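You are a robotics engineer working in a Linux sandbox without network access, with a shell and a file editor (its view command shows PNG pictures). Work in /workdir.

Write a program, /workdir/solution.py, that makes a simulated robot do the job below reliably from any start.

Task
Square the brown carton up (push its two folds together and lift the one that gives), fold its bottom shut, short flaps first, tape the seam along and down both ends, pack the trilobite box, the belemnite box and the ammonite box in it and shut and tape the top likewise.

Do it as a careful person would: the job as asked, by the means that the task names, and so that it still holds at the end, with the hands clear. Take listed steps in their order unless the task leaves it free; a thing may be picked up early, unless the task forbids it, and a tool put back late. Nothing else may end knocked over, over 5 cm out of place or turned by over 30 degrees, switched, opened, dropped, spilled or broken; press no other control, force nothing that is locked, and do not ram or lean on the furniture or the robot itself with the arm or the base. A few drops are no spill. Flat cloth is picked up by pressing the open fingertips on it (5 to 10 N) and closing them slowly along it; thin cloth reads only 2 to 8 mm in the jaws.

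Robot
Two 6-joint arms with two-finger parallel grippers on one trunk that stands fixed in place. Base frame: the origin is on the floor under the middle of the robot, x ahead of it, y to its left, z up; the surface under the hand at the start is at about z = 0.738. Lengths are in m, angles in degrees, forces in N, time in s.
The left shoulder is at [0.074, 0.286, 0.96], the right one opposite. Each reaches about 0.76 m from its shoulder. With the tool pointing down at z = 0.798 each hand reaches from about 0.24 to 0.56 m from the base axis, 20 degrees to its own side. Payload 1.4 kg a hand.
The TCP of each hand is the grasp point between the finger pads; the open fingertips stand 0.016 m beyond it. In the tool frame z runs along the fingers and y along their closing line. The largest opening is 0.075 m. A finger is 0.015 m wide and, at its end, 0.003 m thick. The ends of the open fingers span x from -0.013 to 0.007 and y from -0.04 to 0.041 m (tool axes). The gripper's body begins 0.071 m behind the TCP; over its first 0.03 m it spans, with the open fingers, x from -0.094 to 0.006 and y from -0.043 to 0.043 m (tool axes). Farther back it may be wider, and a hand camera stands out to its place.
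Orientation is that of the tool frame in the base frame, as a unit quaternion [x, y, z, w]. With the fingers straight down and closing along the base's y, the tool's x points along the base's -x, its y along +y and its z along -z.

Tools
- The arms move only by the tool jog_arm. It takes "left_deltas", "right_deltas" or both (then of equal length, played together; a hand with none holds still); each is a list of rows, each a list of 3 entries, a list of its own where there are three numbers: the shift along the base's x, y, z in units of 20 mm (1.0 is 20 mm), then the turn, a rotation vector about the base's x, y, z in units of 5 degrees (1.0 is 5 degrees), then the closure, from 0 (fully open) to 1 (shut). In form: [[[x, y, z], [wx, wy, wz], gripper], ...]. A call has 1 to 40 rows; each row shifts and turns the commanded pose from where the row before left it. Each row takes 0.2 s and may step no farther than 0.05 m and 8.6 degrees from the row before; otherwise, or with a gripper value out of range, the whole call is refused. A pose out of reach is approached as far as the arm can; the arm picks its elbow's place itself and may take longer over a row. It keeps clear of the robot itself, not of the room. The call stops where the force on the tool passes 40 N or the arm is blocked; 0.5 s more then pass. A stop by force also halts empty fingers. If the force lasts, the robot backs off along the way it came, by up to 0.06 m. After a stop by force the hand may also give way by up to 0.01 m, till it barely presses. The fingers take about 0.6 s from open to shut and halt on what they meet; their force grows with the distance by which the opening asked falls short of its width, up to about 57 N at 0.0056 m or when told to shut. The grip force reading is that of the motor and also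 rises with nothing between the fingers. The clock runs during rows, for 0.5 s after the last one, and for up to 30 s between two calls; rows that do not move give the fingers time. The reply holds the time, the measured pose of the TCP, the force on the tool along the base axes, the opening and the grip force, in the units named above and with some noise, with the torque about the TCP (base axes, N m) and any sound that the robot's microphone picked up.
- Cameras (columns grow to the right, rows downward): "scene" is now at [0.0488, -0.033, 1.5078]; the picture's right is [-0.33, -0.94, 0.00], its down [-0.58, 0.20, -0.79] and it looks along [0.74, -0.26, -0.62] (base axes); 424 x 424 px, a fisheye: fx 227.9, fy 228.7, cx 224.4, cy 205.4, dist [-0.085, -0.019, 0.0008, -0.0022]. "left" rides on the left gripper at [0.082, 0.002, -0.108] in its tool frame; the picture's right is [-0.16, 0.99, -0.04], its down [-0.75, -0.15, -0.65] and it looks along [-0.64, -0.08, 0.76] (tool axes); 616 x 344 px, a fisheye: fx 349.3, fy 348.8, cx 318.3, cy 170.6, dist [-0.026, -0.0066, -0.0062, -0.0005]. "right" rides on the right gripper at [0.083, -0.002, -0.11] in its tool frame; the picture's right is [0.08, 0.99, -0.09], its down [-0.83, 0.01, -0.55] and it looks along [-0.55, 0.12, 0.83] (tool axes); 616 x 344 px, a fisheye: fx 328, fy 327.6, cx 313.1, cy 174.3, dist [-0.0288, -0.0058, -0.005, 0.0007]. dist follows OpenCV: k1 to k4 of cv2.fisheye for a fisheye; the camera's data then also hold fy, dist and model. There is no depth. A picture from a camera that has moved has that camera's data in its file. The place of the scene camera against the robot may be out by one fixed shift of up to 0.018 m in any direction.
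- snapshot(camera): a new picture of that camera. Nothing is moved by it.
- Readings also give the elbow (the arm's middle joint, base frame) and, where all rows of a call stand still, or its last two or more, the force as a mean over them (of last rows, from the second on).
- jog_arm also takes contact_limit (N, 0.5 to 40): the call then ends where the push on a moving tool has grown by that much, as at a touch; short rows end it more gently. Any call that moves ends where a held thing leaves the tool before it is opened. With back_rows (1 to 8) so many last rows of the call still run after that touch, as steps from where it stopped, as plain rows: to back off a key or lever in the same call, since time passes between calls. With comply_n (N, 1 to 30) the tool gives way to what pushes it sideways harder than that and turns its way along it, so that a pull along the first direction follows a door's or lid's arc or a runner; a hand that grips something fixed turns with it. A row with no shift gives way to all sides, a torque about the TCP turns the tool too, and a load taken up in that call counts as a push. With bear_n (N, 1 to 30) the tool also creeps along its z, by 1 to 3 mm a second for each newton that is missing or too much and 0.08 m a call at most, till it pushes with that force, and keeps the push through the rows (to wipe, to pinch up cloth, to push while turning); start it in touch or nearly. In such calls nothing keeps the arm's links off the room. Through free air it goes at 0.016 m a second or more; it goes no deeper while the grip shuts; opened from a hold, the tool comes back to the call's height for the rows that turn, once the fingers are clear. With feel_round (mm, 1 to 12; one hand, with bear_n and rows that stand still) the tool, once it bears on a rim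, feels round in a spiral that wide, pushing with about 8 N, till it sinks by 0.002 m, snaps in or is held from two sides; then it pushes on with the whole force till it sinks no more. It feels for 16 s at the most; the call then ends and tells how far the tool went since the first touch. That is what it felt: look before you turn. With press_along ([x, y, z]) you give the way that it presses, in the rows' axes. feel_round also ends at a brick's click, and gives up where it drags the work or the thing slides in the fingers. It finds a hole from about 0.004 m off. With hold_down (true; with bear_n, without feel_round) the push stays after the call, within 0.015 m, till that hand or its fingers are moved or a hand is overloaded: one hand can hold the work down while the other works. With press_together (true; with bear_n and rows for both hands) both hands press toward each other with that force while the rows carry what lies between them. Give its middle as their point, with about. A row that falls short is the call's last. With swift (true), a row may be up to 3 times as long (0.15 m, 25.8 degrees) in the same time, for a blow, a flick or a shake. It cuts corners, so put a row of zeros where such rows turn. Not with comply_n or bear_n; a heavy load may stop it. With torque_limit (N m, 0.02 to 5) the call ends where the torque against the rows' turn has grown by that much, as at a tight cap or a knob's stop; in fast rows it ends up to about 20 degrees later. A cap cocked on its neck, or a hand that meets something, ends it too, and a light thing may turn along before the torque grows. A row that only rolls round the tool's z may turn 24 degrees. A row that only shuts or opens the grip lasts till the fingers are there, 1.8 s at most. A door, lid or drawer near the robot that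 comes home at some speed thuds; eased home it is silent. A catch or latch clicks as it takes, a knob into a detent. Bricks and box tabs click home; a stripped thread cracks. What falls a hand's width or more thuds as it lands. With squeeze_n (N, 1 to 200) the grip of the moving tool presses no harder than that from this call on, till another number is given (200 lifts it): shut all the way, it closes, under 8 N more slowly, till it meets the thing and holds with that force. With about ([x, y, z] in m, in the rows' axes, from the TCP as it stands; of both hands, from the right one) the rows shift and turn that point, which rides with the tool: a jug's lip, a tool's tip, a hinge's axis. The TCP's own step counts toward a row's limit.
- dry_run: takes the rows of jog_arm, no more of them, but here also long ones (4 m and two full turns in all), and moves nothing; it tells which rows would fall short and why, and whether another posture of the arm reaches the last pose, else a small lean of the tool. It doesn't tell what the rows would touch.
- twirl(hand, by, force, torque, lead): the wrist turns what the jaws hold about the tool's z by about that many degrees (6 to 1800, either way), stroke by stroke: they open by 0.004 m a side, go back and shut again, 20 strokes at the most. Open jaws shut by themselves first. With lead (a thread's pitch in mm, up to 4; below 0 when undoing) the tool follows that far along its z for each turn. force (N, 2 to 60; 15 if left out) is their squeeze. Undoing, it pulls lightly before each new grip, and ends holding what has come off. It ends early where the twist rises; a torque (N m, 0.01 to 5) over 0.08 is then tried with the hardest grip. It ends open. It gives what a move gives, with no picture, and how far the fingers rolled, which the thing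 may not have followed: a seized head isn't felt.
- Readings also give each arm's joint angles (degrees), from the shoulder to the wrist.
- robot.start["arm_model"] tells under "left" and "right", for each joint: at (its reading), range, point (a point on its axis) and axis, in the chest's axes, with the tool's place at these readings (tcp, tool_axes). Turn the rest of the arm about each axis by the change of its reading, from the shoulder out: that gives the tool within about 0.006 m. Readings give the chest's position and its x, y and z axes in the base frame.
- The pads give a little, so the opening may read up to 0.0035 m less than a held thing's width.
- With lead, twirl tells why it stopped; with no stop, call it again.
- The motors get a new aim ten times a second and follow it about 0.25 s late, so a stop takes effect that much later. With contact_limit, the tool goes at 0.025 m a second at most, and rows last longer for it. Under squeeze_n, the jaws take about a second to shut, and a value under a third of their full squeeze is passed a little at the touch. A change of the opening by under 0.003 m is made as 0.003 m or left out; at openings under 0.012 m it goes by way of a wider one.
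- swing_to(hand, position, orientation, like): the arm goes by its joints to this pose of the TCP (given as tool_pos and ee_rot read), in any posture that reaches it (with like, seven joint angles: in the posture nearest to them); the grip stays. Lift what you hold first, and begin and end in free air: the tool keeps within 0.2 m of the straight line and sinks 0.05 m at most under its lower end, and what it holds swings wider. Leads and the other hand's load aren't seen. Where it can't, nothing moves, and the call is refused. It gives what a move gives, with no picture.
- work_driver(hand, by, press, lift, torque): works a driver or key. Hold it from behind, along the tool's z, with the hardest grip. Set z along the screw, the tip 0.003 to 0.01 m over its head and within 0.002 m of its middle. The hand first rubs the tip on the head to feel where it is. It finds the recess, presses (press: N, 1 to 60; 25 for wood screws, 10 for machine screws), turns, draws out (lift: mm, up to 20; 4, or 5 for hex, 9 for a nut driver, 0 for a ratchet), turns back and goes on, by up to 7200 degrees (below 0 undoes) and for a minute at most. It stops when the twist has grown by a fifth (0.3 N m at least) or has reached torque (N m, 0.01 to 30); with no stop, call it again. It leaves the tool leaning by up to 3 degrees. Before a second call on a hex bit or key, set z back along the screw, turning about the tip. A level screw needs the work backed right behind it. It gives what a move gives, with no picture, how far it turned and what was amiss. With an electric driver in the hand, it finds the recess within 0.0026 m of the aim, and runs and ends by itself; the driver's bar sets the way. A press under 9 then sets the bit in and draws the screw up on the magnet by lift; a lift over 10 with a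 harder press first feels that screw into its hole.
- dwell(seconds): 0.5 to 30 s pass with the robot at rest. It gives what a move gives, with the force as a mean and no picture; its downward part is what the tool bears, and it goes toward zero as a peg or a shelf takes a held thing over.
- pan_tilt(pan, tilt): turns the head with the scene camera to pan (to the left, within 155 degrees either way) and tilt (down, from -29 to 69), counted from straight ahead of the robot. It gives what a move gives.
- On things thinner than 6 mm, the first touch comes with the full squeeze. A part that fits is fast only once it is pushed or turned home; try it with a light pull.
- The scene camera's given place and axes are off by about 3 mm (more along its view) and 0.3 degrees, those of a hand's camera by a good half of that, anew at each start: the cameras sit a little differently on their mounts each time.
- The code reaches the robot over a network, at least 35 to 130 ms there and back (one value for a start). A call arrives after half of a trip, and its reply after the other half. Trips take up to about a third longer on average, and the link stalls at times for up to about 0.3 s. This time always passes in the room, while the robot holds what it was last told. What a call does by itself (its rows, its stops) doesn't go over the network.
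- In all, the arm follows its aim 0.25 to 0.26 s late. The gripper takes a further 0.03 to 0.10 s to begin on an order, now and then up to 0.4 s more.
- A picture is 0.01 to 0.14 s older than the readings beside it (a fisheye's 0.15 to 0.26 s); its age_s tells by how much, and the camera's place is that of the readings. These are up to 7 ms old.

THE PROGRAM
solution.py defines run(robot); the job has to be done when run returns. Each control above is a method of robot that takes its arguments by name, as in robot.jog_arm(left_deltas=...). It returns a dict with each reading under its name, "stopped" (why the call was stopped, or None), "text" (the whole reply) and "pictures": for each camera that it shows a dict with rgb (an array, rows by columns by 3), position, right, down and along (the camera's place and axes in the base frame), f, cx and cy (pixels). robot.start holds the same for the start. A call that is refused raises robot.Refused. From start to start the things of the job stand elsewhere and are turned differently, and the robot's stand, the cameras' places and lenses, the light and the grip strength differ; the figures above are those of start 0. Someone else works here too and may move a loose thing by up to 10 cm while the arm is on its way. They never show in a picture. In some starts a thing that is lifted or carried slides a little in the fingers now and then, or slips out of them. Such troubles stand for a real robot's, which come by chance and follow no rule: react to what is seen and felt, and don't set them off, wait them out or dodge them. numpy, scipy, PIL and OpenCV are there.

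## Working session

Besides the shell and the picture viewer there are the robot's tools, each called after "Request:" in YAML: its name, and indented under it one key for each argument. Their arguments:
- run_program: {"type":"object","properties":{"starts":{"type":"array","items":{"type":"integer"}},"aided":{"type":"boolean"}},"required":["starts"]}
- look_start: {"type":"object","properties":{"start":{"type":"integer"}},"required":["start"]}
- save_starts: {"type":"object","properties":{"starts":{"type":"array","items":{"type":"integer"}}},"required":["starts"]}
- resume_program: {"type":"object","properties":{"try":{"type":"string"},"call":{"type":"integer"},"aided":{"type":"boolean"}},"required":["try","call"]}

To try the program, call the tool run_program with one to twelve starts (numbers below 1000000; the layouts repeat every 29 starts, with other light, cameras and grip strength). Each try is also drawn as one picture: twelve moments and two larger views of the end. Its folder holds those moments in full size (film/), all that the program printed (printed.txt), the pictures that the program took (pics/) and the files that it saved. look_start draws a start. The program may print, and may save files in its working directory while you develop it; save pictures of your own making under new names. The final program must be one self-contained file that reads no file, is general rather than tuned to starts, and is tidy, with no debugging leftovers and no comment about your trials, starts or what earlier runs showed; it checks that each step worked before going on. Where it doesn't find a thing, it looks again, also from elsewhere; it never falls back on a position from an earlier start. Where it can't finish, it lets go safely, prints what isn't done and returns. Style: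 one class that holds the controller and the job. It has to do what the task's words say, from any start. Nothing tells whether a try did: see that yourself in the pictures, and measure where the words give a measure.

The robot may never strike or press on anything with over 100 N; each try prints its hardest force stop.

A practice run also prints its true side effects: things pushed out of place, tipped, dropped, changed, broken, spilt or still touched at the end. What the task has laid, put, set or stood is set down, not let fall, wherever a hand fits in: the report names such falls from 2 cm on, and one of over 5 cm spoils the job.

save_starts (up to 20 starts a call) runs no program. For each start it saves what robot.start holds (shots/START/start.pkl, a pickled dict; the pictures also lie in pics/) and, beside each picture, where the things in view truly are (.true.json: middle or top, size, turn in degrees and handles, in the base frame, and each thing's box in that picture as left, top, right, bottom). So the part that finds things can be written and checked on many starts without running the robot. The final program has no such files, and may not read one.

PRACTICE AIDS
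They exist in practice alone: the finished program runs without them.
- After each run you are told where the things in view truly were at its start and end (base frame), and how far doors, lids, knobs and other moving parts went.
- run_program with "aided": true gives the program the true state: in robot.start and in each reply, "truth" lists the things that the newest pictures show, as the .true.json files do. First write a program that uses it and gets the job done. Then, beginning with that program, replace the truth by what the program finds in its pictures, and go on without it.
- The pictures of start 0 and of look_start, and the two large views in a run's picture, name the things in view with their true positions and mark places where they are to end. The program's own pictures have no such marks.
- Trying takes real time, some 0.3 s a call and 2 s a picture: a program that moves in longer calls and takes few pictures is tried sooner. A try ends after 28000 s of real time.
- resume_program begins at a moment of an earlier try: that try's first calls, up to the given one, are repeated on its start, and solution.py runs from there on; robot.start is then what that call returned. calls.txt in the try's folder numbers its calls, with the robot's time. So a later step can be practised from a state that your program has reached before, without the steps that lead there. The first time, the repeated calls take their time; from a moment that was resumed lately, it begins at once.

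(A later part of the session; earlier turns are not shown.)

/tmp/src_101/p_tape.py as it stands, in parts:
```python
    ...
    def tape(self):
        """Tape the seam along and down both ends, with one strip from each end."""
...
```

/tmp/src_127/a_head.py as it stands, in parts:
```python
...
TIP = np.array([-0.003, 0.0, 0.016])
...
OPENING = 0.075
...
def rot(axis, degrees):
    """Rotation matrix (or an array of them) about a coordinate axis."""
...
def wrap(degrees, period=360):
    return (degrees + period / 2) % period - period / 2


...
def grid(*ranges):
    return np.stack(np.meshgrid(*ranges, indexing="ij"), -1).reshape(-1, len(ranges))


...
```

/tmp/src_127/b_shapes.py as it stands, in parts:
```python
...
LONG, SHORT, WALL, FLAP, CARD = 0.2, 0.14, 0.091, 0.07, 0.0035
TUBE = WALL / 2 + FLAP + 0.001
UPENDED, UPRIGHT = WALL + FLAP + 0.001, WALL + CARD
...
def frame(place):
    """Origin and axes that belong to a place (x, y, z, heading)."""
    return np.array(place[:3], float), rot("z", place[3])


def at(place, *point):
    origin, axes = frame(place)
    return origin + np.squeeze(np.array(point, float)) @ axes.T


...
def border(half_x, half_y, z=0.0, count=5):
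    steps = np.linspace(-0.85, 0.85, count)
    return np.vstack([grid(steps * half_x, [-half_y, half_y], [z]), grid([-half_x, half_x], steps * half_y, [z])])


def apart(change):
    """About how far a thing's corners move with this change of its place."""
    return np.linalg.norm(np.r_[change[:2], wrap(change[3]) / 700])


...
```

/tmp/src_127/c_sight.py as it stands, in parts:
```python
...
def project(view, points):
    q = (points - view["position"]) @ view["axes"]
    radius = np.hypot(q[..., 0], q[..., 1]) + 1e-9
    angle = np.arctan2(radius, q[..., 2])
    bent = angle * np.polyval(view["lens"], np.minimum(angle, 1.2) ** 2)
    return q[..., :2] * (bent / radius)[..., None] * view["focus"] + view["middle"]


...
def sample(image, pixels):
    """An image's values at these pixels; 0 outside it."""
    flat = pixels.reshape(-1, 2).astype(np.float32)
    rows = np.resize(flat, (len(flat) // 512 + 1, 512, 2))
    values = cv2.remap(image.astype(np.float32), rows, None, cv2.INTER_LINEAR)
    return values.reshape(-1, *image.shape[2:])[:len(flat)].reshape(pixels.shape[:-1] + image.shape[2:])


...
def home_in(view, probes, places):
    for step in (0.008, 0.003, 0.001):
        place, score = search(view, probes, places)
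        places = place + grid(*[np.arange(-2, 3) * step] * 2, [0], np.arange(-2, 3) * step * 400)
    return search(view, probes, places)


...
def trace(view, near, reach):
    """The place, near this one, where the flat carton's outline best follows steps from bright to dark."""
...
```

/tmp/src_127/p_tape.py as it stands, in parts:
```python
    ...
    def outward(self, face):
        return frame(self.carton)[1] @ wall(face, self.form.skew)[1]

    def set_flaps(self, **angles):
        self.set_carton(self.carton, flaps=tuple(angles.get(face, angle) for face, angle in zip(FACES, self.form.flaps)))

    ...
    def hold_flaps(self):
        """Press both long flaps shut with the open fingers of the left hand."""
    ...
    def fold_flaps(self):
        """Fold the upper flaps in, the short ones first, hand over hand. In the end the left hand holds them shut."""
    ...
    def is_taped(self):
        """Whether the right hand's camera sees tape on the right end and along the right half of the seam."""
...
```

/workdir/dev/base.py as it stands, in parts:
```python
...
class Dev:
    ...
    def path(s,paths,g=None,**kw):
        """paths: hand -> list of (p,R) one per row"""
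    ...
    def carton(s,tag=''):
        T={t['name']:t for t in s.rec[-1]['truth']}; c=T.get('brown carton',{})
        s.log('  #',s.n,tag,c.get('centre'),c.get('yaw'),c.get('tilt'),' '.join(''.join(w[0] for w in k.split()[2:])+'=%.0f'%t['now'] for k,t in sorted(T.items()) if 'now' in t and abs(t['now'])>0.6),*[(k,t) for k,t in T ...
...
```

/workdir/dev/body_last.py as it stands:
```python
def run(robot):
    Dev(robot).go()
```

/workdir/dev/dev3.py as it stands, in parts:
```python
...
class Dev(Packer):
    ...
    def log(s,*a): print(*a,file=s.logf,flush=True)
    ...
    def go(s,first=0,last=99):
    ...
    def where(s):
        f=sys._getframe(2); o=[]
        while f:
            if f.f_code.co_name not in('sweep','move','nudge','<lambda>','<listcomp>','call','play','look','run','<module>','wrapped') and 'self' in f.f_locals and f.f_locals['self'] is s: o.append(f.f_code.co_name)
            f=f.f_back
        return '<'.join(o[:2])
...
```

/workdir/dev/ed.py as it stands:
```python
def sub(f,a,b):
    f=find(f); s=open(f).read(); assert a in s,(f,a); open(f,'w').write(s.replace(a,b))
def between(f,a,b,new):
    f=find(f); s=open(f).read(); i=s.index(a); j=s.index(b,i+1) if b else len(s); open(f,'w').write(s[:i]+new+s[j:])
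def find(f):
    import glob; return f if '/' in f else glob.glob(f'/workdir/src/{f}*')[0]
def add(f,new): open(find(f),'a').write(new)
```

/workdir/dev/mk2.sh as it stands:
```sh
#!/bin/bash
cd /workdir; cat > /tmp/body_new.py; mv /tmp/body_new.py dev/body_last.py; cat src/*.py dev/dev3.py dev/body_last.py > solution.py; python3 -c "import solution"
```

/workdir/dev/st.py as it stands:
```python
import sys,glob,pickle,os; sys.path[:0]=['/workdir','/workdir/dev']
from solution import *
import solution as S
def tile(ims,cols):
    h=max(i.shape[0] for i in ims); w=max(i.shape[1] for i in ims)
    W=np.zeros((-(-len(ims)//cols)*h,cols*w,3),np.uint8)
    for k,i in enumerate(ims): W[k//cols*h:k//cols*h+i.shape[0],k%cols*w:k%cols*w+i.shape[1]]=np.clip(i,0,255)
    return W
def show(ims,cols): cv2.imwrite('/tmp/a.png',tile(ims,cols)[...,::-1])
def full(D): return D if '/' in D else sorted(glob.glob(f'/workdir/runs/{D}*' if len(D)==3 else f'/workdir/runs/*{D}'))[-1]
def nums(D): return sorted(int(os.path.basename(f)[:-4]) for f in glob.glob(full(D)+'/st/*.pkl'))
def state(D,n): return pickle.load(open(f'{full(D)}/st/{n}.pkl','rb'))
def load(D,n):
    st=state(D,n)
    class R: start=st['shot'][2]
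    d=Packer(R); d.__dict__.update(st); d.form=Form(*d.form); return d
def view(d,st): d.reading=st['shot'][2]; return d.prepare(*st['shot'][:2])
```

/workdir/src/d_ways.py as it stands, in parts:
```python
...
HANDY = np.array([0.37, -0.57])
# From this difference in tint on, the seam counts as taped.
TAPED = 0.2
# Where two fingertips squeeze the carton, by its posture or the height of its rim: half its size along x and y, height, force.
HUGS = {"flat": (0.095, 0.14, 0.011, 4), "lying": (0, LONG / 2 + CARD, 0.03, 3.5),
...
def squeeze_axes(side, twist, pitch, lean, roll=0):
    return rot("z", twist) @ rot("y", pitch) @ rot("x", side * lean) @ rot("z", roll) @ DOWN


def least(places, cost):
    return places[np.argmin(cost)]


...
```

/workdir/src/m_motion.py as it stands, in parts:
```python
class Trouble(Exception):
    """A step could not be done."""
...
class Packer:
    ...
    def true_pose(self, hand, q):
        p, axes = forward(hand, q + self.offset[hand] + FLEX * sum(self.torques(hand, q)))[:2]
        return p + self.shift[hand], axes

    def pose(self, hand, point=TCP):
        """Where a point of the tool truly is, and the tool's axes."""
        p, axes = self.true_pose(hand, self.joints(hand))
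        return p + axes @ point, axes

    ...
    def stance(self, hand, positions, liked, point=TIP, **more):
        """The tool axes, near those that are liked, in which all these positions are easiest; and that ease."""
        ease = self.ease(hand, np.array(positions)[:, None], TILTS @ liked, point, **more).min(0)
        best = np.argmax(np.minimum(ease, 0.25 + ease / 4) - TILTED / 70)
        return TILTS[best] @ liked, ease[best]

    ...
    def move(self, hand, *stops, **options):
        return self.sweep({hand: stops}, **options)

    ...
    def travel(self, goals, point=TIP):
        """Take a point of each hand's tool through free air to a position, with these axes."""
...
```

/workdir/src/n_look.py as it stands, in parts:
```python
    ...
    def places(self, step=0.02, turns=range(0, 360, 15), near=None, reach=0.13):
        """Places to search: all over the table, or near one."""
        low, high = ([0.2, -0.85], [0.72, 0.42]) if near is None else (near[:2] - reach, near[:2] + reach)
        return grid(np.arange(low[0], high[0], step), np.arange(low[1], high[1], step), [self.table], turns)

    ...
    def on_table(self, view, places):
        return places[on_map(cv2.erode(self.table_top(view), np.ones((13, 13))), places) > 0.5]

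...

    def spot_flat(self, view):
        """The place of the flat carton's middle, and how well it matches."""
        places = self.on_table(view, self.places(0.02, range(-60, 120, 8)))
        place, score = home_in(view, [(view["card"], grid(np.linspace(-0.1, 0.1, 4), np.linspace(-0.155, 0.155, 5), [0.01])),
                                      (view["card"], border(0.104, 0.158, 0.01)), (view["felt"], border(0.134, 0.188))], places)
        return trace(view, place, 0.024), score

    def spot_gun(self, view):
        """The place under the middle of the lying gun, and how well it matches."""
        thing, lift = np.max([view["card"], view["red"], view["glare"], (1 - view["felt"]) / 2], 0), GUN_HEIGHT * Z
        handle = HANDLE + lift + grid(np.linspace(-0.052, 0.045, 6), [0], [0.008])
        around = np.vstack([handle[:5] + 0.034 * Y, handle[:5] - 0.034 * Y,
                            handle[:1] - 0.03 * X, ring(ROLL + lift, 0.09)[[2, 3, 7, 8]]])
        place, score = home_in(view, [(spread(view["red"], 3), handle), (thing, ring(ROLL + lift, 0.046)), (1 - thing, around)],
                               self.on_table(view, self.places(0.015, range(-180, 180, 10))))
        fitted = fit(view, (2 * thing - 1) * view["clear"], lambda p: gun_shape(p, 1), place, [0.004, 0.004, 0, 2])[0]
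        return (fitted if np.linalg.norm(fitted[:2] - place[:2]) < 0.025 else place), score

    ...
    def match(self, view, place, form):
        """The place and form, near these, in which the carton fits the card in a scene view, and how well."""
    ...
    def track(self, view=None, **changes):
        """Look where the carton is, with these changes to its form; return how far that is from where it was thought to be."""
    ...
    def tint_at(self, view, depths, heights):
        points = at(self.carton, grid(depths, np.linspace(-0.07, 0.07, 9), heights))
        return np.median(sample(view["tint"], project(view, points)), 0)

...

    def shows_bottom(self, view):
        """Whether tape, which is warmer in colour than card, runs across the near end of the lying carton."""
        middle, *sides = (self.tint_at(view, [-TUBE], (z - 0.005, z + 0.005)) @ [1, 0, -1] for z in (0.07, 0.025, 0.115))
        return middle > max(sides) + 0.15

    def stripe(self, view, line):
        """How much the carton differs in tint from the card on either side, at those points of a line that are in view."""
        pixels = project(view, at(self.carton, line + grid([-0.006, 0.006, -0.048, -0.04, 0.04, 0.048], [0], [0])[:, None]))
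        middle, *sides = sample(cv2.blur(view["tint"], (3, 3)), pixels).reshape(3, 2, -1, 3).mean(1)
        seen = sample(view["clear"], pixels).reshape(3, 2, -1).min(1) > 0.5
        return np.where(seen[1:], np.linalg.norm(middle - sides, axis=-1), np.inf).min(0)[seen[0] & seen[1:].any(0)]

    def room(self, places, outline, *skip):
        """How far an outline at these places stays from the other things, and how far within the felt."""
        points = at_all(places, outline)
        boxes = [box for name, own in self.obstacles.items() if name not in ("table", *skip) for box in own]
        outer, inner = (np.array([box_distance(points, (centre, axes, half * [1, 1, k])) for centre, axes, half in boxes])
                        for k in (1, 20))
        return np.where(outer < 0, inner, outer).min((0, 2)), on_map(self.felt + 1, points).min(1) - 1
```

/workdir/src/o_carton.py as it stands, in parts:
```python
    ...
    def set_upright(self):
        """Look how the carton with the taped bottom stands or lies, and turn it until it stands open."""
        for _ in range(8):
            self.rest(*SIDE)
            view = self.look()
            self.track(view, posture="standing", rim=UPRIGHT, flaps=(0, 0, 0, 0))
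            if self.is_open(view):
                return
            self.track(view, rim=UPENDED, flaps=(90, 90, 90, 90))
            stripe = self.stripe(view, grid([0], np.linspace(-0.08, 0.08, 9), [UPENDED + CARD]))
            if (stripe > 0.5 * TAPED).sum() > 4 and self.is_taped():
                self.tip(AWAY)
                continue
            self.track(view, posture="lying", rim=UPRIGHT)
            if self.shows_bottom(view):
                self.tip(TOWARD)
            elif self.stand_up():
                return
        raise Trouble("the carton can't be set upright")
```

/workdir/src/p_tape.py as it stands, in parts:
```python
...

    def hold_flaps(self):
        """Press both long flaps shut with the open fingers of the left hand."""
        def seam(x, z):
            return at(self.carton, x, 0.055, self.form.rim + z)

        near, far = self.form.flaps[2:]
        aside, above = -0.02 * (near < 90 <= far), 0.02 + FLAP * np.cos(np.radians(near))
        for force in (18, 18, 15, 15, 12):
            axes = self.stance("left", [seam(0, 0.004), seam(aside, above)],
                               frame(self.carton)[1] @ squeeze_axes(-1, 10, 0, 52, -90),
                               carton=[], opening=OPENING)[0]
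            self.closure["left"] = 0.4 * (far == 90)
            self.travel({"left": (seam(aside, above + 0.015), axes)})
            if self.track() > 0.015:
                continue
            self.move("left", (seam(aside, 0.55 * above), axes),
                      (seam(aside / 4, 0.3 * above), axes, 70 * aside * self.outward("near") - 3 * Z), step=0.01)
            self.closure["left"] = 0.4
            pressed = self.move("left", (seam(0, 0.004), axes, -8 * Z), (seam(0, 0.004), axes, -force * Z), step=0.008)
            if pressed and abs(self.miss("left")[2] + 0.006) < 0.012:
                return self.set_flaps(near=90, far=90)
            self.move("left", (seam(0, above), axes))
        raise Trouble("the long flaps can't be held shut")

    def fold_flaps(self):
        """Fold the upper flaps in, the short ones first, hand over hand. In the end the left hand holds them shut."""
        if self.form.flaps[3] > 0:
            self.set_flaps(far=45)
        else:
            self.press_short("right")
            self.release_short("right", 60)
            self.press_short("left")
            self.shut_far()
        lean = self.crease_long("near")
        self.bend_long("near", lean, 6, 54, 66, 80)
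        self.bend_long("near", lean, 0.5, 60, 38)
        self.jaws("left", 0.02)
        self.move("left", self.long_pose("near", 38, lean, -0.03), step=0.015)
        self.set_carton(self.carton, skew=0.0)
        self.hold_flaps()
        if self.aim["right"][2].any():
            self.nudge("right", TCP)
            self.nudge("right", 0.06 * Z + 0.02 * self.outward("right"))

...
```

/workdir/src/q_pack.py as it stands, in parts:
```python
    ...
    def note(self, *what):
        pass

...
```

View /tmp/a.png

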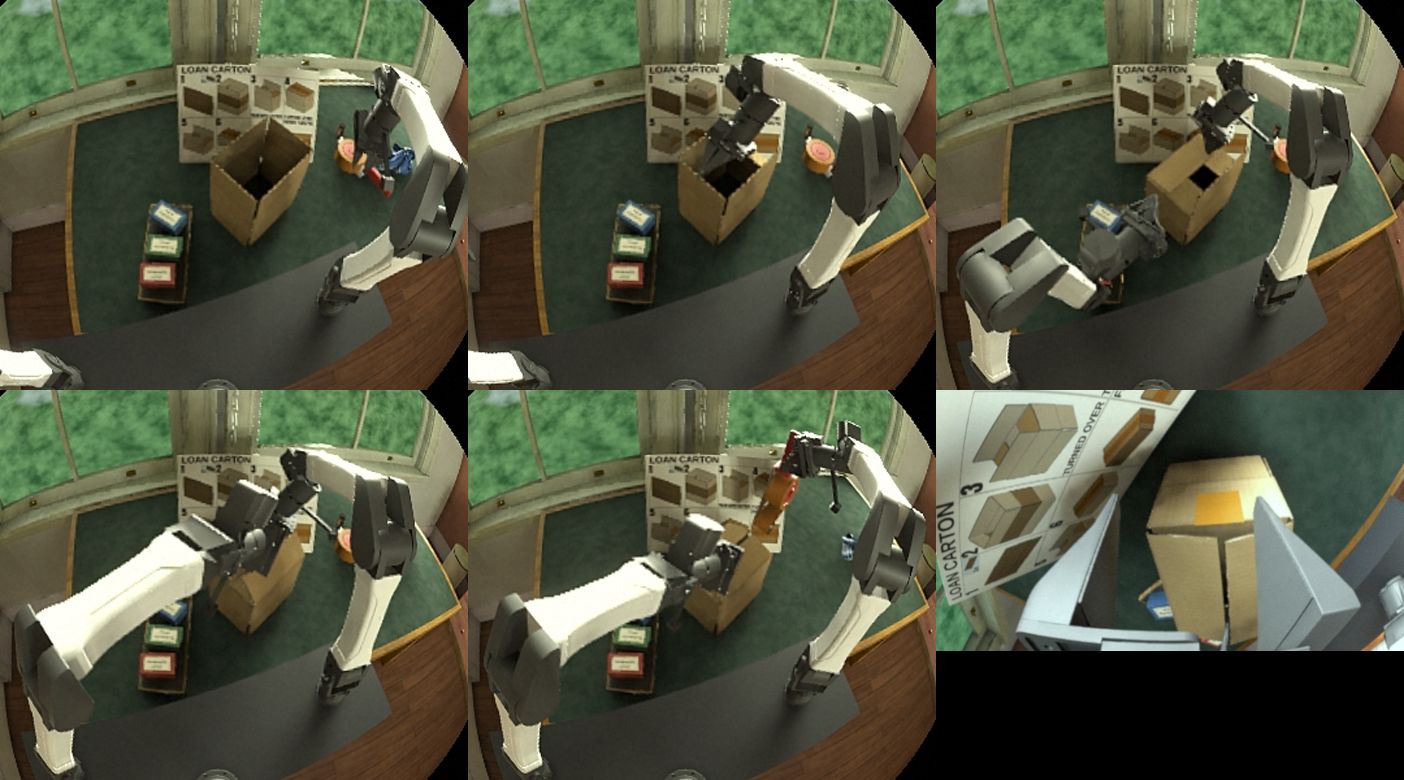

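```bash
cd /workdir; cat > /tmp/v.py <<'E'
from st import *
import re
np.set_printoptions(linewidth=200,precision=0,suppress=True)
R=[]
for f in sorted(glob.glob('/workdir/runs/*/log.txt')):
    h=None
    for l in open(f):
        m=re.match(r'\s+seen \[(\d+),(-?\d+)\] (-?\d+)',l)
        if m: h=[int(x) for x in m.groups()]
        m=re.match(r'(\d+) t\d+ hold_flaps\S* l \S+ e(\S+) F(\S+) w(\d+) q(\S+)',l)
        if m and h and eval(m[3])[2]<-11:
            e=rot('z',h[2]).T@eval(m[2]); R.append((e[0],f[14:-8],m[1],h,e,m[3],m[5]))
x=np.array([r[0] for r in R]); print(len(x),np.percentile(x,[0,1,5,25,50,75,95,99,100]))
R.sort(key=lambda r:r[0])
for r in R[:12]+R[-3:]: print(*r[1:])
E
dev/py /tmp/v.py; grep -n "def lay_strip" -B62 -A22 src/p_tape.py | cut -d- -f2- | head -100
```

```text
382 [-19. -10.  -8.  -6.  -3.  -1.   2.   6.   7.]
130_start500053 452 [398, -271, 28] [-19.   2.   1.] [3,1,-21] [61,39,79,8,91,3]
072_start17 123 [447, -168, 18] [-18.   7.  -6.] [2,-2,-22] [42,29,97,6,69,-8]
078_start2050 419 [408, -223, -10] [-11.   4.  -7.] [1,-2,-20] [45,46,84,6,54,-31]
093_start2035 606 [406, -248, 10] [-10.   4.  -8.] [1,-1,-19] [54,42,92,-9,77,-7]
127_start500042 230 [456, -203, 12] [-10.   2.  -5.] [2,-1,-20] [46,37,87,4,69,-16]
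111_start2924 475 [455, -196, 6] [-10.   4.  -6.] [2,-2,-20] [44,44,92,-6,65,-20]
101_start2054 456 [460, -197, 9] [-10.   4.  -8.] [1,0,-19] [45,44,92,-8,68,-17]
094_start2043 507 [460, -194, 10] [-9.  5. -6.] [1,-1,-20] [44,42,92,-7,66,-19]
123_start500034 340 [385, -232, 12] [-9. -0. -7.] [0,1,-18] [56,33,92,3,82,-8]
093_start2030 557 [456, -342, -3] [-9.  4. -9.] [1,-2,-19] [52,71,42,11,69,-16]
094_start2043 223 [465, -200, 12] [-9.  1. -7.] [1,0,-19] [45,37,86,4,70,-16]
094_start2052 428 [466, -256, 8] [-9.  1. -7.] [0,0,-19] [48,53,70,7,70,-14]
115_start500008 421 [419, -206, 10] [ 6.  5. -6.] [-1,0,-19] [47,40,94,-4,73,-14]
111_start2928 432 [454, -206, 28] [ 6.  8. -9.] [-2,1,-19] [48,45,89,1,85,-6]
116_start500008 421 [419, -206, 10] [ 7.  4. -3.] [-1,0,-19] [47,40,94,-4,72,-14]
        for _ in range(20):
            if "gun" not in self.obstacles:
                self.find_gun()
            sighting = self.gun, self.face
            with suppress(Slip):
                if self.face > 1:
                    self.lay_gun()
                elif self.face < 0:
                    if self.move_gun(self.turning_place()):
                        self.turn_gun_over()
                elif self.move_gun(place):
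                    return self.doubted.clear()
                self.doubted.append(sighting)
        raise Trouble("the tape gun can't be brought to its place")

    def roller_pose(self, x, y, z, pitch=90, push=TCP):
        """The roller's place by the carton's rim, the right hand's axes and its push."""
        return (at(self.carton, x, y, self.form.rim + z),
                rot("z", self.carton[3] - 90) @ rot("y", pitch) @ rot("x", 90) @ TAPING_AXES,
                frame(self.carton)[1] @ push)

    def roll(self, *stops, step=0.008):
        """Lead the gun's roller through these stops; True if tape is heard coming off the roll."""
        self.move("right", *[self.roller_pose(*stop) for stop in stops], point=NOSE, step=step, turn=3)
        return "rip" in str(self.reading.get("heard"))

    def roller_place(self):
        """Where the roller is in the carton's frame. The carton may have given way to it."""
        self.track()
        return (self.pose("right", NOSE)[0] - at(self.carton, 0, 0, self.form.rim)) @ frame(self.carton)[1]

    def tape_wall(self):
        """Roll tape up the right end; return how far aside the roller has to be aimed, and where the top begins."""
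        for aside in (0, -0.014, 0.014, -0.028):
            self.roll((aside, -0.13, -0.052), step=0.015)
            self.settle("right", point=NOSE, within=0.003)
            ripped = self.roll(*[(aside, -0.116, -0.052, 90, 6.5 * Y)] * 2, step=0.006)
            x = aside + np.clip(0.7 * self.miss("right", NOSE) @ self.outward("near"), -0.008, 0.008)
            self.track()
            if self.roll((x, -0.116, -0.028, 90, 6.5 * Y), step=0.006) or ripped:
                edge = np.clip(self.roller_place()[1] + 0.019, -0.105, -0.085)
                self.roll((x, -0.116, -0.004, 90, 6.5 * Y), step=0.004)
                return aside, edge
        return None

    def tape_top(self, aside, edge):
        """Roll tape from the right end to past the middle of the seam, and pull the gun back so that it cuts."""
        self.roll((aside, -0.118, 0.005), (aside, -0.118, 0.03), step=0.012)
        for edge in edge + np.array([0, 0.012, 0.024]):
            self.track()
            self.roll((aside, edge, 0.03, 85), step=0.012)
            self.settle("right", point=NOSE, within=0.003)
            self.roll((aside, edge, 0.016, 85, -7 * Z), step=0.005)
            miss = self.miss("right", NOSE) @ frame(self.carton)[1]
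            if miss[2] > -0.018:
                break
            self.roll((aside, -0.125, 0.03, 85))
        x = aside - np.clip(0.7 * miss[0], -0.008, 0.008)
        ripped = self.roll((x, edge + 0.01, 0.016, 85, Y - 7 * Z), (x, 0.012, 0.016, 85, Y - 7 * Z), step=0.01)
        self.roll((x, 0.012, 0.016, 85), (x, 0.012, 0.03, 85), (x, -0.04, 0.13, 85), step=0.02)
        return ripped

462:    def lay_strip(self):
        """While the left hand holds the flaps down, tape up the right end and along the seam; True if both were heard."""
        self.travel({"right": self.roller_pose(0, -0.17, 0)[:2]}, NOSE)
        self.track()
        found = self.tape_wall()
        ripped = bool(found) and self.tape_top(*found)
        if not found:
            self.roll((0, -0.17, 0), step=0.015)
        self.peek("right")
        self.put_gun(self.parking, TAPING)
        return ripped

    def is_taped(self):
        """Whether the right hand's camera sees tape on the right end and along the right half of the seam."""
        rim, self.closure["right"] = self.form.rim, 0.0
        self.travel({"right": (at(self.carton, 0.012, -0.18, rim + 0.08), squeeze_axes(1, self.carton[3], -10, 17, 90))})
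        line = np.vstack([grid([0], [-LONG / 2 - CARD], rim - np.arange(0.003, 0.036, 0.008)),
                          grid([0], np.arange(-0.1, -0.01, 0.008), [rim + CARD])])
        view = self.look("right")
        stripes = [self.stripe(view, line + aside * X) for aside in (0, -0.008, 0.008)]
        self.note(max(stripes, key=lambda stripe: (stripe > TAPED).sum()))
        return any((stripe < TAPED).sum() < 2 and len(stripe) > 0.7 * len(line) for stripe in stripes)
```

```bash
cd /workdir; cat > dev/tapeset.py <<'E'
from st import *
import re
from multiprocessing import Pool
def events():
    for f in sorted(glob.glob('/workdir/runs/*/log.txt')):
        on=False; rip=None
        for l in open(f):
            if l.startswith('! lay_strip'): rip='True' in l
            if 'travel<is_taped' in l: on=True
            m=re.match(r'\s+# (\d+) right',l)
            if m and on:
                on=False
                if os.path.exists(f'{f[:-8]}/st/{m[1]}.pkl'): yield f[:-8],int(m[1]),rip
def one(e):
    D,n,rip=e
    try: st=state(D,n); d=load(D,n); v=view(d,st)
    except Exception as ex: return None
    rim=d.form.rim
    line=np.vstack([grid([0], [-LONG / 2 - CARD], rim - np.arange(0.051, 0.001, -0.002)),grid([0], np.arange(-0.1, 0.02, 0.002), [rim + CARD])])
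    px=project(v,at(d.carton,line+grid(np.arange(-.07,.071,.002),[0],[0])[:,None]))
    line = np.vstack([grid([0], [-LONG / 2 - CARD], rim - np.arange(0.003, 0.036, 0.008)), grid([0], np.arange(-0.1, -0.01, 0.008), [rim + CARD])])
    stripes = [d.stripe(v, line + aside * X) for aside in (0, -0.008, 0.008)]
    ok=any((stripe < TAPED).sum() < 2 and len(stripe) > 0.7 * len(line) for stripe in stripes)
    return dict(D=D,n=n,rip=rip,ok=ok,rgb=sample(v['rgb'],px),tint=sample(cv2.blur(v['tint'],(3,3)),px),clear=sample(v['clear'],px))
if __name__=='__main__':
    R=[r for r in Pool(2).map(one,list(events())) if r]
    pickle.dump(R,open('/tmp/tape.pkl','wb')); print(len(R))
E
time dev/py dev/tapeset.py; cat > /tmp/v.py <<'E'
from st import *
R=pickle.load(open('/tmp/tape.pkl','rb'))
for r in R:
    w=r['tint'][:,25:70]@[1,0,-1]; c=r['clear'][:,25:70]>.5
    side=np.r_[11:16,55:60]; mid=np.r_[28:33,38:43]
    r['v']=np.median(w[mid][c[mid]])-np.median(w[side][c[side]])
R.sort(key=lambda r:r['v'])
print(np.round(np.percentile([r['v'] for r in R],[0,5,10,20,30,50,80]),2))
S=R[:66]+[r for r in R[66:] if not(r['ok'] and r['rip'])][:33]
I=[]
for r in S:
    im=cv2.resize((r['rgb']*(.4+.6*r['clear'][...,None])).astype(np.uint8),None,fx=1.5,fy=1.5)
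    cv2.putText(im,'%.2f %s%s'%(r['v'],'-K'[r['ok']],'-R'[bool(r['rip'])]),(0,10),0,.4,(0,255,255)); cv2.putText(im,r['D'][14:17]+'/'+r['D'][-3:]+' %d'%r['n'],(0,103),0,.35,(0,255,255)); I.append(np.pad(im,((1,1),(1,1),(0,0))))
show(I,11)
E
dev/py /tmp/v.py
```

```text
399
[-0.06  0.01  0.64  0.68  0.71  0.79  0.91]
real	0m19.961s
user	0m33.798s
sys	0m1.959s
```

View /tmp/a.png

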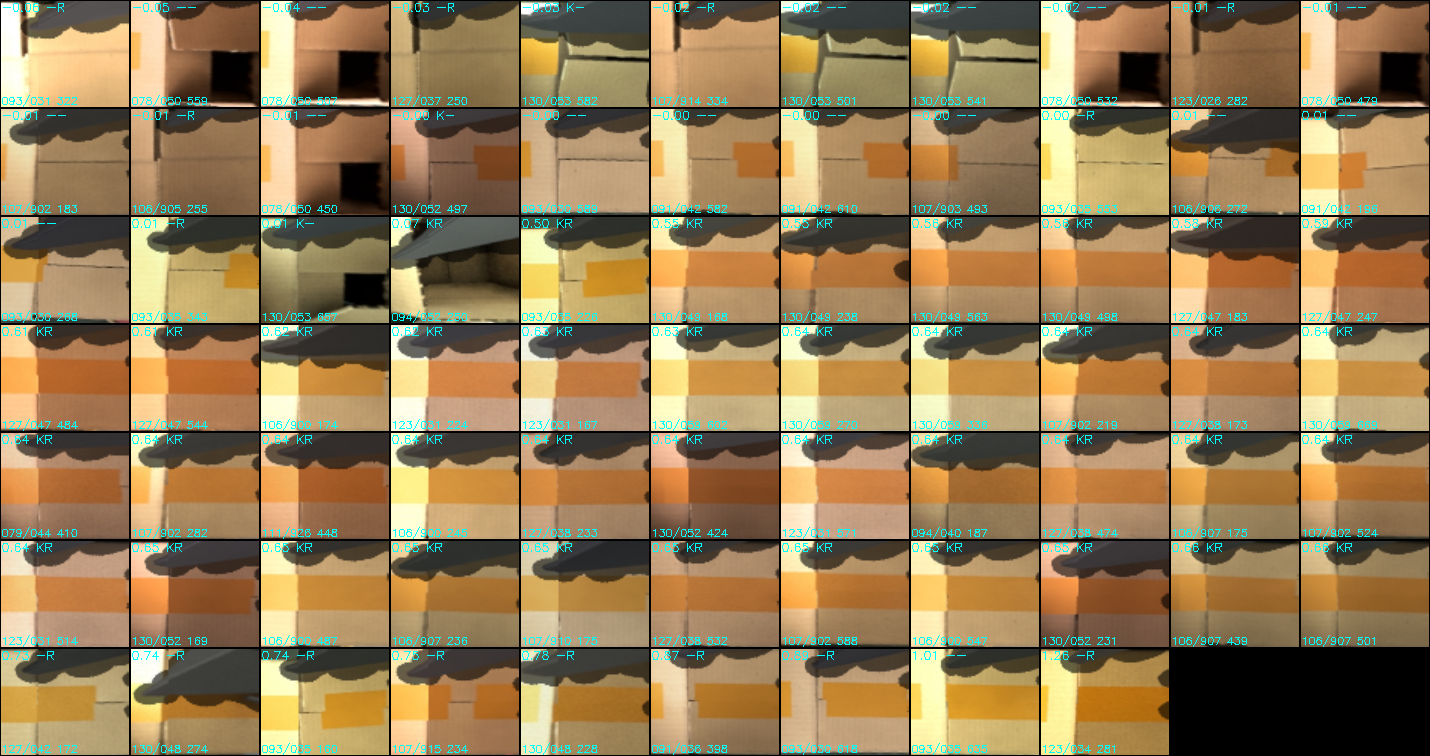

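```bash
cd /workdir; cat > /tmp/v.py <<'E'
from st import *
import re
np.set_printoptions(linewidth=200,precision=0,suppress=True)
R=[]
for f in sorted(glob.glob('/workdir/runs/1*/log.txt')):
    n=None
    for l in open(f):
        m=re.match(r'\s+# (\d+) scene',l)
        if m: n=int(m[1])
        m=re.match(r'(\d+) t\d+ hold_flaps\S* l \S+ e(\S+) F(\S+) w(\d+) q(\S+)',l)
        if m and n and eval(m[3])[2]<-11 and os.path.exists(f'{f[:-8]}/st/{n}.pkl'):
            d=load(f[:-8],n); F=frame(d.carton)[1]; p,ax=d.true_pose('left',np.array(eval(m[5]),float))
            tips=(p+ax@TIP+np.outer([-1,1],ax[:,1])*.024-at(d.carton,0,.055,d.form.rim))@F*1e3; tips=tips[np.argsort(tips[:,0])]
            a=d.aim['left'][1]; y=a[:,1]@F; y*=np.sign(y[0])
            R.append((tips[0,2]-tips[1,2],f[14:-8],m[1],d.carton[[0,1,3]]*[1e3,1e3,1],*tips,'aim y',y*48,'z',a[:,2]@F*100))
x=np.array([r[0] for r in R]); print(len(x),np.percentile(x,[0,1,5,25,50,75,95,99,100]))
R.sort(key=lambda r:r[0])
for r in R[:3]+[R[len(R)//2]]+R[-6:]: print('%.0f'%r[0],*r[1:])
E
dev/py /tmp/v.py; grep -n "TILT\|JOINT_LOW\|JOINT_HIGH" src/a_head.py | head; dev/lr 130_start500052 455 499 | grep -E "roll|pick_up r|hold_fl|note|!" | cut -c1-120
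```

```text
292 [-1. -1. -0.  0.  1.  1.  1.  2.  4.]
-1 115_start500008 421 [ 419. -206.   10.] [-16.  -4.   6.] [31.  5.  7.] aim y [47.  8.  0.] z [ 14. -78. -62.]
-1 123_start500035 395 [ 454. -204.   25.] [-27.  -2.   0.] [20.  6.  1.] aim y [47.  8. -0.] z [ 14. -78. -62.]
-1 111_start2928 432 [ 455. -206.   26.] [-27.   6.  -9.] [21. 14. -8.] aim y [47.  8. -0.] z [ 14. -78. -62.]
1 130_start500050 515 [ 491. -205.    5.] [-30.  -2.  -6.] [17.  6. -7.] aim y [47.  8.  0.] z [ 14. -78. -62.]
2 106_start2909 196 [ 456. -213.    7.] [-31.   2.  -9.] [ 16.  11. -10.] aim y [47.  8.  0.] z [ 14. -78. -62.]
2 107_start2913 130 [ 444. -193.    9.] [-31.   6.  -6.] [16. 14. -7.] aim y [47.  8. -0.] z [ 14. -78. -62.]
2 123_start500027 201 [ 461. -210.    8.] [-36.  -3.  -4.] [11.  6. -6.] aim y [47.  8. -0.] z [ 14. -78. -62.]
2 111_start2924 475 [ 458. -196.    5.] [-40.   4.  -9.] [  8.  12. -11.] aim y [47.  8. -0.] z [ 14. -78. -62.]
3 130_start500053 607 [ 411. -274.    8.] [-23.   1.  -3.] [25.  9. -6.] aim y [47.  8. -0.] z [ 14. -78. -62.]
4 130_start500053 452 [ 401. -274.   26.] [-46.   2.  11.] [2. 8. 8.] aim y [47.  8. -0.] z [ 14. -78. -62.]
22:JOINT_LOW = np.array([-120, -40, 28, -85, 8, -116.0])
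23:JOINT_HIGH = np.array([120, 112, 170, 85, 172, 116.0])
107:    return np.minimum(q - JOINT_LOW, JOINT_HIGH - q).min(-1)
151:TILTS, TILTED = map(np.array, zip(*[(turn_by(spin), np.linalg.norm(spin)) for spin in grid(*[range(-14, 15, 7)] * 3)]))
460 t852 jaws<pick_up r [252,-665,768] e[1,0,-1] w22 NEAR {'r:gun': -36}
464 t864 roll<tape_wall r [418,-349,780] e[-9,5,-4] w22 
466 t866 roll<tape_wall r [419,-331,785] e[-6,9,0] F[1,7,-3] w22 
468 t868 roll<tape_wall r [423,-332,803] e[-6,11,-5] F[-3,6,2] w22 
469 t869 roll<tape_wall r [405,-361,780] e[-8,-2,-4] w22 
473 t873 roll<tape_wall r [407,-334,788] e[-5,11,4] F[3,7,-5] w22 
475 t875 roll<tape_wall r [407,-334,805] e[-7,11,-4] F[-1,7,0] w22 
476 t876 roll<tape_wall r [424,-351,774] e[-17,4,-10] w22 
478 t879 roll<tape_wall r [433,-328,785] e[-7,14,0] F[2,7,-3] w22 
480 t881 roll<tape_wall r [436,-328,803] e[-7,11,-6] F[-2,6,2] w22 
481 t882 roll<tape_wall r [394,-363,781] e[-6,-4,-3] w22 
484 t885 roll<tape_wall r [394,-335,785] e[-4,10,1] F[1,7,-2] w22 
486 t887 roll<tape_wall r [394,-336,804] e[-7,9,-5] F[-2,7,1] w22 
487 t889 roll r [437,-397,837] e[3,-3,0] w22 
! lay_strip False 1.1s
 note [0.718,0.867,0.907,0.328,0.667,0.882,0.224,0.228,0.228,0.196,0.207,0.228,0.233,0.337,0.552,0.562,0.574]
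! plan_carry ([-62,-18,-5,-12,0,0] [296,-609,742,7] 1) 
```

```bash
cd /workdir; cat > /tmp/e.py <<'E'
from ed import *
between('n_','    def shows_bottom(','    def room(','''    def shows_bottom(self, view):
        """Whether tape runs across the near end of the lying carton."""
        middle, *sides = (self.tint_at(view, [-TUBE], (z - 0.005, z + 0.005)) @ WARM for z in (0.07, 0.025, 0.115))
        return middle > max(sides) + 0.6 * TAPED

    def seems_upended(self, view):
        """Whether a stripe runs along the carton's top; seen from the head, tape may shine there."""
        middle, *sides = (self.tint_at(view, (x - 0.005, x + 0.005), [UPENDED + CARD]) for x in (0, -0.044, 0.044))
        return np.linalg.norm(middle - sides, axis=1).min() > 0.1

    def stripe(self, view, line):
        """How much warmer the carton's colour is than on either side, at those points of a line that are in view."""
        pixels = project(view, at(self.carton, line + grid([-0.006, 0.006, -0.048, -0.04, 0.04, 0.048], [0], [0])[:, None]))
        middle, *sides = (sample(cv2.blur(view["tint"], (3, 3)), pixels) @ WARM).reshape(3, 2, -1).mean(1)
        seen = sample(view["clear"], pixels).reshape(3, 2, -1).min(1) > 0.5
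        return np.where(seen[1:], middle - sides, np.inf).min(0)[seen[0] & seen[1:].any(0)]

''')
sub('d_','''# From this difference in tint on, the seam counts as taped.
TAPED = 0.2
''','''# The mix of a tint that tells how warm it is, and how much warmer than card tape is at least.
WARM, TAPED = np.array([1, 0, -1]), 0.25
''')
sub('o_','''            stripe = self.stripe(view, grid([0], np.linspace(-0.08, 0.08, 9), [UPENDED + CARD]))
            if (stripe > 0.5 * TAPED).sum() > 4 and self.is_taped():
''','''            if self.seems_upended(view) and self.is_taped():
''')
between('p_','    def hold_flaps(','    def fold_flaps(','''    def hold_flaps(self):
        """Press both long flaps shut with the open fingers of the left hand, one on either side of the seam."""
        def seam(x, z):
            return at(self.carton, x + trim, 0.055, self.form.rim + z)

        near, far = self.form.flaps[2:]
        aside, above, trim = -0.02 * (near < 90 <= far), 0.02 + FLAP * np.cos(np.radians(near)), 0.003
        for force in (18, 18, 18, 15, 15, 12):
            axes = self.stance("left", [seam(0, 0.004), seam(aside, above)],
                               frame(self.carton)[1] @ squeeze_axes(-1, 10, 0, 52, -90),
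                               carton=[], opening=OPENING)[0]
            self.closure["left"] = 0.4 * (far == 90)
            self.travel({"left": (seam(aside, above + 0.015), axes)})
            if self.track() > 0.015:
                continue
            self.move("left", (seam(aside - trim, 0.55 * above), axes),
                      (seam(aside / 4, 0.3 * above), axes, 70 * aside * self.outward("near") - 3 * Z), step=0.01)
            self.closure["left"] = 0.4
            pressed = self.move("left", (seam(0, 0.004), axes, -8 * Z), (seam(0, 0.004), axes, -force * Z), step=0.008)
            off = (self.pose("left", TIP)[0] - seam(-trim, -0.002)) @ frame(self.carton)[1]
            self.note("hold", off)
            if pressed and abs(off[0]) < 0.013 and abs(off[2]) < 0.012:
                return self.set_flaps(near=90, far=90)
            self.move("left", (seam(0, above), axes))
            trim = np.clip(trim - 0.6 * off[0], -0.02, 0.02)
        raise Trouble("the long flaps can't be held shut")

''')
between('n_','    def spot_flat(','    def spot_gun(','''    def spot_flat(self, view):
        """The place of the flat carton's middle, and how well it matches."""
        inside, weights = grid(np.linspace(-0.1, 0.1, 4), np.linspace(-0.155, 0.155, 5), [0.01]), view["card"] * view["clear"]
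        guesses = [home_in(view, [(view["card"], inside), (view["card"], border(0.104, 0.158, 0.01)),
                                  (view["felt"], border(0.134, 0.188))], self.on_table(view, self.places(0.02, turns)))
                   for turns in np.arange(-63, 117, 9).reshape(4, -1)]
        place, score = max(guesses, key=lambda guess: guess[1] + sample(weights, project(view, at(guess[0], inside))).mean())
        return trace(view, place, 0.024), score

''')
E
dev/py /tmp/e.py; dev/re
cat > /tmp/v.py <<'E'
from st import *
from multiprocessing import Pool
import tapeset
np.set_printoptions(linewidth=200,precision=2,suppress=True)
def one(e):
    D,n,rip=e
    try: st=state(D,n); d=load(D,n); v=view(d,st)
    except Exception as ex: return None
    rim=d.form.rim
    line = np.vstack([grid([0], [-LONG / 2 - CARD], rim - np.arange(0.001, 0.036, 0.004)), grid([0], np.arange(-0.102, -0.01, 0.004), [rim + CARD])])
    S=[d.stripe(v, line + aside * X) for aside in (0, -0.008, 0.008)]
    S=[s for s in S if len(s)>.7*len(line)] or [np.zeros(4)-1]
    s=max(S,key=lambda s:np.sort(s)[1])
    return np.sort(s)[:4],D[14:],n,rip,len(s)
def flat(D):
    try:
        N=nums(D)
        if not N or N[0]!=3: return
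        d=load(D,3); v=view(d,state(D,3)); p,s=d.spot_flat(v)
        t=[state(D,n)['carton'] for n in N[:130] if state(D,n).get('step')==0][-1]
    except Exception as e: return
    return apart(np.r_[(p-t)[:2],0,wrap(p[3]-t[3],180)]),D[14:],s
def up(e):
    D,n=e
    st=state(D,n); d=load(D,n); v=view(d,st); d.track(v,posture='standing',rim=UPENDED,flaps=(90,)*4)
    m,*s=(d.tint_at(v,(x-.005,x+.005),[UPENDED+CARD]) for x in (0,-.044,.044))
    return np.linalg.norm(m-s,axis=1).min()
if __name__=='__main__':
    P=Pool(2)
    R=[r for r in P.map(one,list(tapeset.events())) if r]; R.sort(key=lambda r:r[0][1])
    for r in R:
        if .05<r[0][1]<.42 or r[0][3]>.2 and r[0][1]<.42: print(*r)
    print(sum(r[0][1]<.25 for r in R))
    A=sorted(glob.glob('/workdir/runs/*_start*'))
    print(sorted([r for r in P.map(flat,A) if r])[-3:])
    E=[(D,nums(D)[-1]) for D in A if os.path.exists(D+'/log.txt') and '== 15' in open(D+'/log.txt').read()]
    print(np.sort(P.map(up,E))[:12])
    E=[(r['D'],r['n']) for r in pickle.load(open('/tmp/open.pkl','rb')) if not r['res'] and r['step']=='7']
    print(np.sort(P.map(up,E))[-12:])
E
time dev/py /tmp/v.py
```

```text
[0.   0.01 0.02 0.21] 127_start500042 172 True 32
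[-0.01  0.21  0.26  0.32] 123_start500028 179 True 32
[0.08 0.24 0.29 0.31] 127_start500047 183 True 32
[0.06 0.24 0.3  0.32] 127_start500036 230 True 32
[0.04 0.24 0.34 0.36] 106_start2900 174 True 27
[0.03 0.25 0.35 0.38] 127_start500036 172 True 32
[0.07 0.26 0.33 0.39] 123_start500028 237 True 32
[0.21 0.26 0.27 0.28] 093_start2050 214 True 32
[0.08 0.28 0.3  0.3 ] 078_start2050 210 True 32
[0.2  0.29 0.31 0.32] 111_start2923 274 True 32
[0.14 0.29 0.33 0.33] 093_start2050 163 True 32
[0.12 0.3  0.35 0.36] 091_start2042 277 True 32
[0.25 0.3  0.39 0.44] 093_start2031 248 True 32
[0.19 0.31 0.37 0.38] 113_start500008 232 True 32
[0.2  0.31 0.42 0.45] 130_start500048 169 True 32
[0.3  0.31 0.31 0.32] 101_start2055 444 True 32
[0.13 0.32 0.37 0.38] 127_start500047 247 True 32
[0.13 0.32 0.37 0.46] 107_start2904 488 True 32
[0.29 0.32 0.33 0.33] 123_start500029 456 True 32
[0.31 0.32 0.33 0.33] 094_start2038 434 True 32
[0.22 0.32 0.39 0.4 ] 091_start2048 446 True 32
[0.15 0.32 0.34 0.39] 130_start500051 178 True 32
[0.26 0.33 0.39 0.41] 091_start2048 498 True 32
[0.14 0.33 0.37 0.37] 078_start2050 160 True 32
[0.22 0.33 0.34 0.34] 111_start2920 232 True 32
[0.1  0.33 0.4  0.4 ] 106_start2900 245 True 32
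[0.14 0.34 0.39 0.4 ] 123_start500031 224 True 32
[0.28 0.34 0.35 0.38] 127_start500036 459 True 32
[0.32 0.34 0.35 0.36] 101_start2055 502 True 32
[0.24 0.34 0.35 0.36] 111_start2923 216 True 32
[0.21 0.34 0.35 0.39] 130_start500051 240 True 32
[0.25 0.35 0.38 0.39] 130_start500059 602 True 32
[0.22 0.35 0.37 0.37] 130_start500059 336 True 32
[0.33 0.36 0.36 0.36] 091_start2042 529 True 32
[0.28 0.36 0.39 0.39] 127_start500036 516 True 32
[0.25 0.36 0.41 0.42] 130_start500059 270 True 32
[0.26 0.37 0.4  0.4 ] 101_start2055 241 True 32
[0.17 0.37 0.41 0.43] 123_start500031 167 True 32
[0.26 0.37 0.42 0.43] 091_start2048 234 True 32
[0.37 0.37 0.48 0.49] 107_start2904 173 True 32
[0.37 0.37 0.39 0.4 ] 113_start500008 449 True 32
[0.38 0.38 0.39 0.39] 111_start2926 448 True 32
[0.32 0.38 0.38 0.38] 081_start2048 230 True 32
[0.28 0.38 0.39 0.4 ] 111_start2920 172 True 32
[0.18 0.39 0.39 0.47] 094_start2038 167 True 32
[0.35 0.39 0.41 0.43] 123_start500031 514 True 32
[0.3  0.4  0.44 0.44] 106_start2900 487 True 32
[0.38 0.4  0.47 0.49] 123_start500033 253 True 32
[0.26 0.4  0.45 0.45] 111_start2924 229 True 32
[0.25 0.4  0.43 0.44] 111_start2923 507 True 32
[0.29 0.41 0.48 0.51] 107_start2904 247 True 32
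[0.35 0.41 0.41 0.43] 111_start2920 532 True 32
[0.28 0.41 0.42 0.42] 111_start2925 231 True 32
[0.4  0.42 0.43 0.47] 127_start500047 484 True 32
[0.17 0.42 0.45 0.45] 093_start2031 281 True 32
[0.38 0.42 0.42 0.42] 091_start2042 638 True 32
[0.27 0.42 0.43 0.44] 111_start2923 576 True 32
[0.22 0.42 0.44 0.46] 094_start2038 222 True 32
41
[(np.float64(0.015692889092151847), '111_start2918', np.float32(0.73179495)), (np.float64(0.01737430077948336), '127_start500036', np.float32(0.71829975)), (np.float64(0.020870595812454207), '106_start2906', np.float32(0.9719989))]
[0.06 0.12 0.12 0.14 0.15 0.15 0.16 0.17 0.18 0.18 0.18 0.19]
[0.08 0.08 0.08 0.09 0.09 0.1  0.11 0.11 0.12 0.12 0.12 0.14]
real	1m56.284s
user	1m46.083s
sys	0m12.657s
```

```bash
cd /workdir; cat > /tmp/e.py <<'E'
from ed import *
between('n_','    def seems_upended(','    def stripe(','')
sub('n_','max(sides) + 0.6 * TAPED','max(sides) + TAPED')
sub('d_','np.array([1, 0, -1]), 0.25','np.array([1, 0, -1]), 0.18')
sub('o_','self.seems_upended(view) and ','')
sub('p_','rim - np.arange(0.003, 0.036, 0.008)','rim - np.arange(0.001, 0.036, 0.004)')
sub('p_','np.arange(-0.1, -0.01, 0.008)','np.arange(-0.102, -0.01, 0.004)')
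sub('p_','(stripe < TAPED).sum() < 2','(stripe < TAPED).sum() < 3')
sub('/workdir/dev/sum',"sorted(v+[9,9])[1])]*(len(v)<14 or sorted(v)[1]<.33)","sorted(v+[9,9,9])[2])]*(len(v)<26 or sorted(v)[2]<.25)")
sub('/workdir/dev/sum',"        if l.startswith('! lay_strip'): c","        if l.startswith('  note hold'): c['holds']+=1\n        if l.startswith('! lay_strip'): c")
sub('/workdir/dev/sum',"strips=4,","strips=4,holds=4,")
sub('/workdir/dev/sum',"and 'is_taped' in w:","and 'is_taped' in w and step!='8':")
E
dev/py /tmp/e.py; awk 'length>130{print FILENAME": "FNR" "length}' src/*.py; ls runs/130_start500052/st | sort -n | tr '\n' ' ' | cut -c330-
dev/mk2.sh <<'E'
def run(robot):
    t=robot.start['t']
    if t<830:
        d=Dev(robot,'130_start500053',439); d.set_flaps=lambda **k: None if k=={'far':45} else Packer.set_flaps(d,**k); d.SKIP=Dev.SKIP+('set_flaps',); d.go(4,8)
    else: Dev(robot,'130_start500052',497).go(14,15)
E
```

```text
l 185.pkl 188.pkl 191.pkl 196.pkl 205.pkl 209.pkl 211.pkl 214.pkl 221.pkl 231.pkl 234.pkl 237.pkl 240.pkl 242.pkl 244.pkl 247.pkl 255.pkl 256.pkl 258.pkl 262.pkl 271.pkl 280.pkl 283.pkl 284.pkl 286.pkl 290.pkl 298.pkl 307.pkl 310.pkl 311.pkl 313.pkl 317.pkl 325.pkl 335.pkl 338.pkl 339.pkl 343.pkl 346.pkl 348.pkl 350.pkl 353.pkl 356.pkl 358.pkl 360.pkl 373.pkl 375.pkl 384.pkl 389.pkl 392.pkl 400.pkl 404.pkl 406.pkl 409.pkl 415.pkl 424.pkl 427.pkl 430.pkl 435.pkl 437.pkl 439.pkl 442.pkl 444.pkl 447.pkl 450.pkl 455.pkl 463.pkl 467.pkl 474.pkl 479.pkl 485.pkl 488.pkl 497.pkl 500.pkl 503.pkl 517.pkl 518.pkl 
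```

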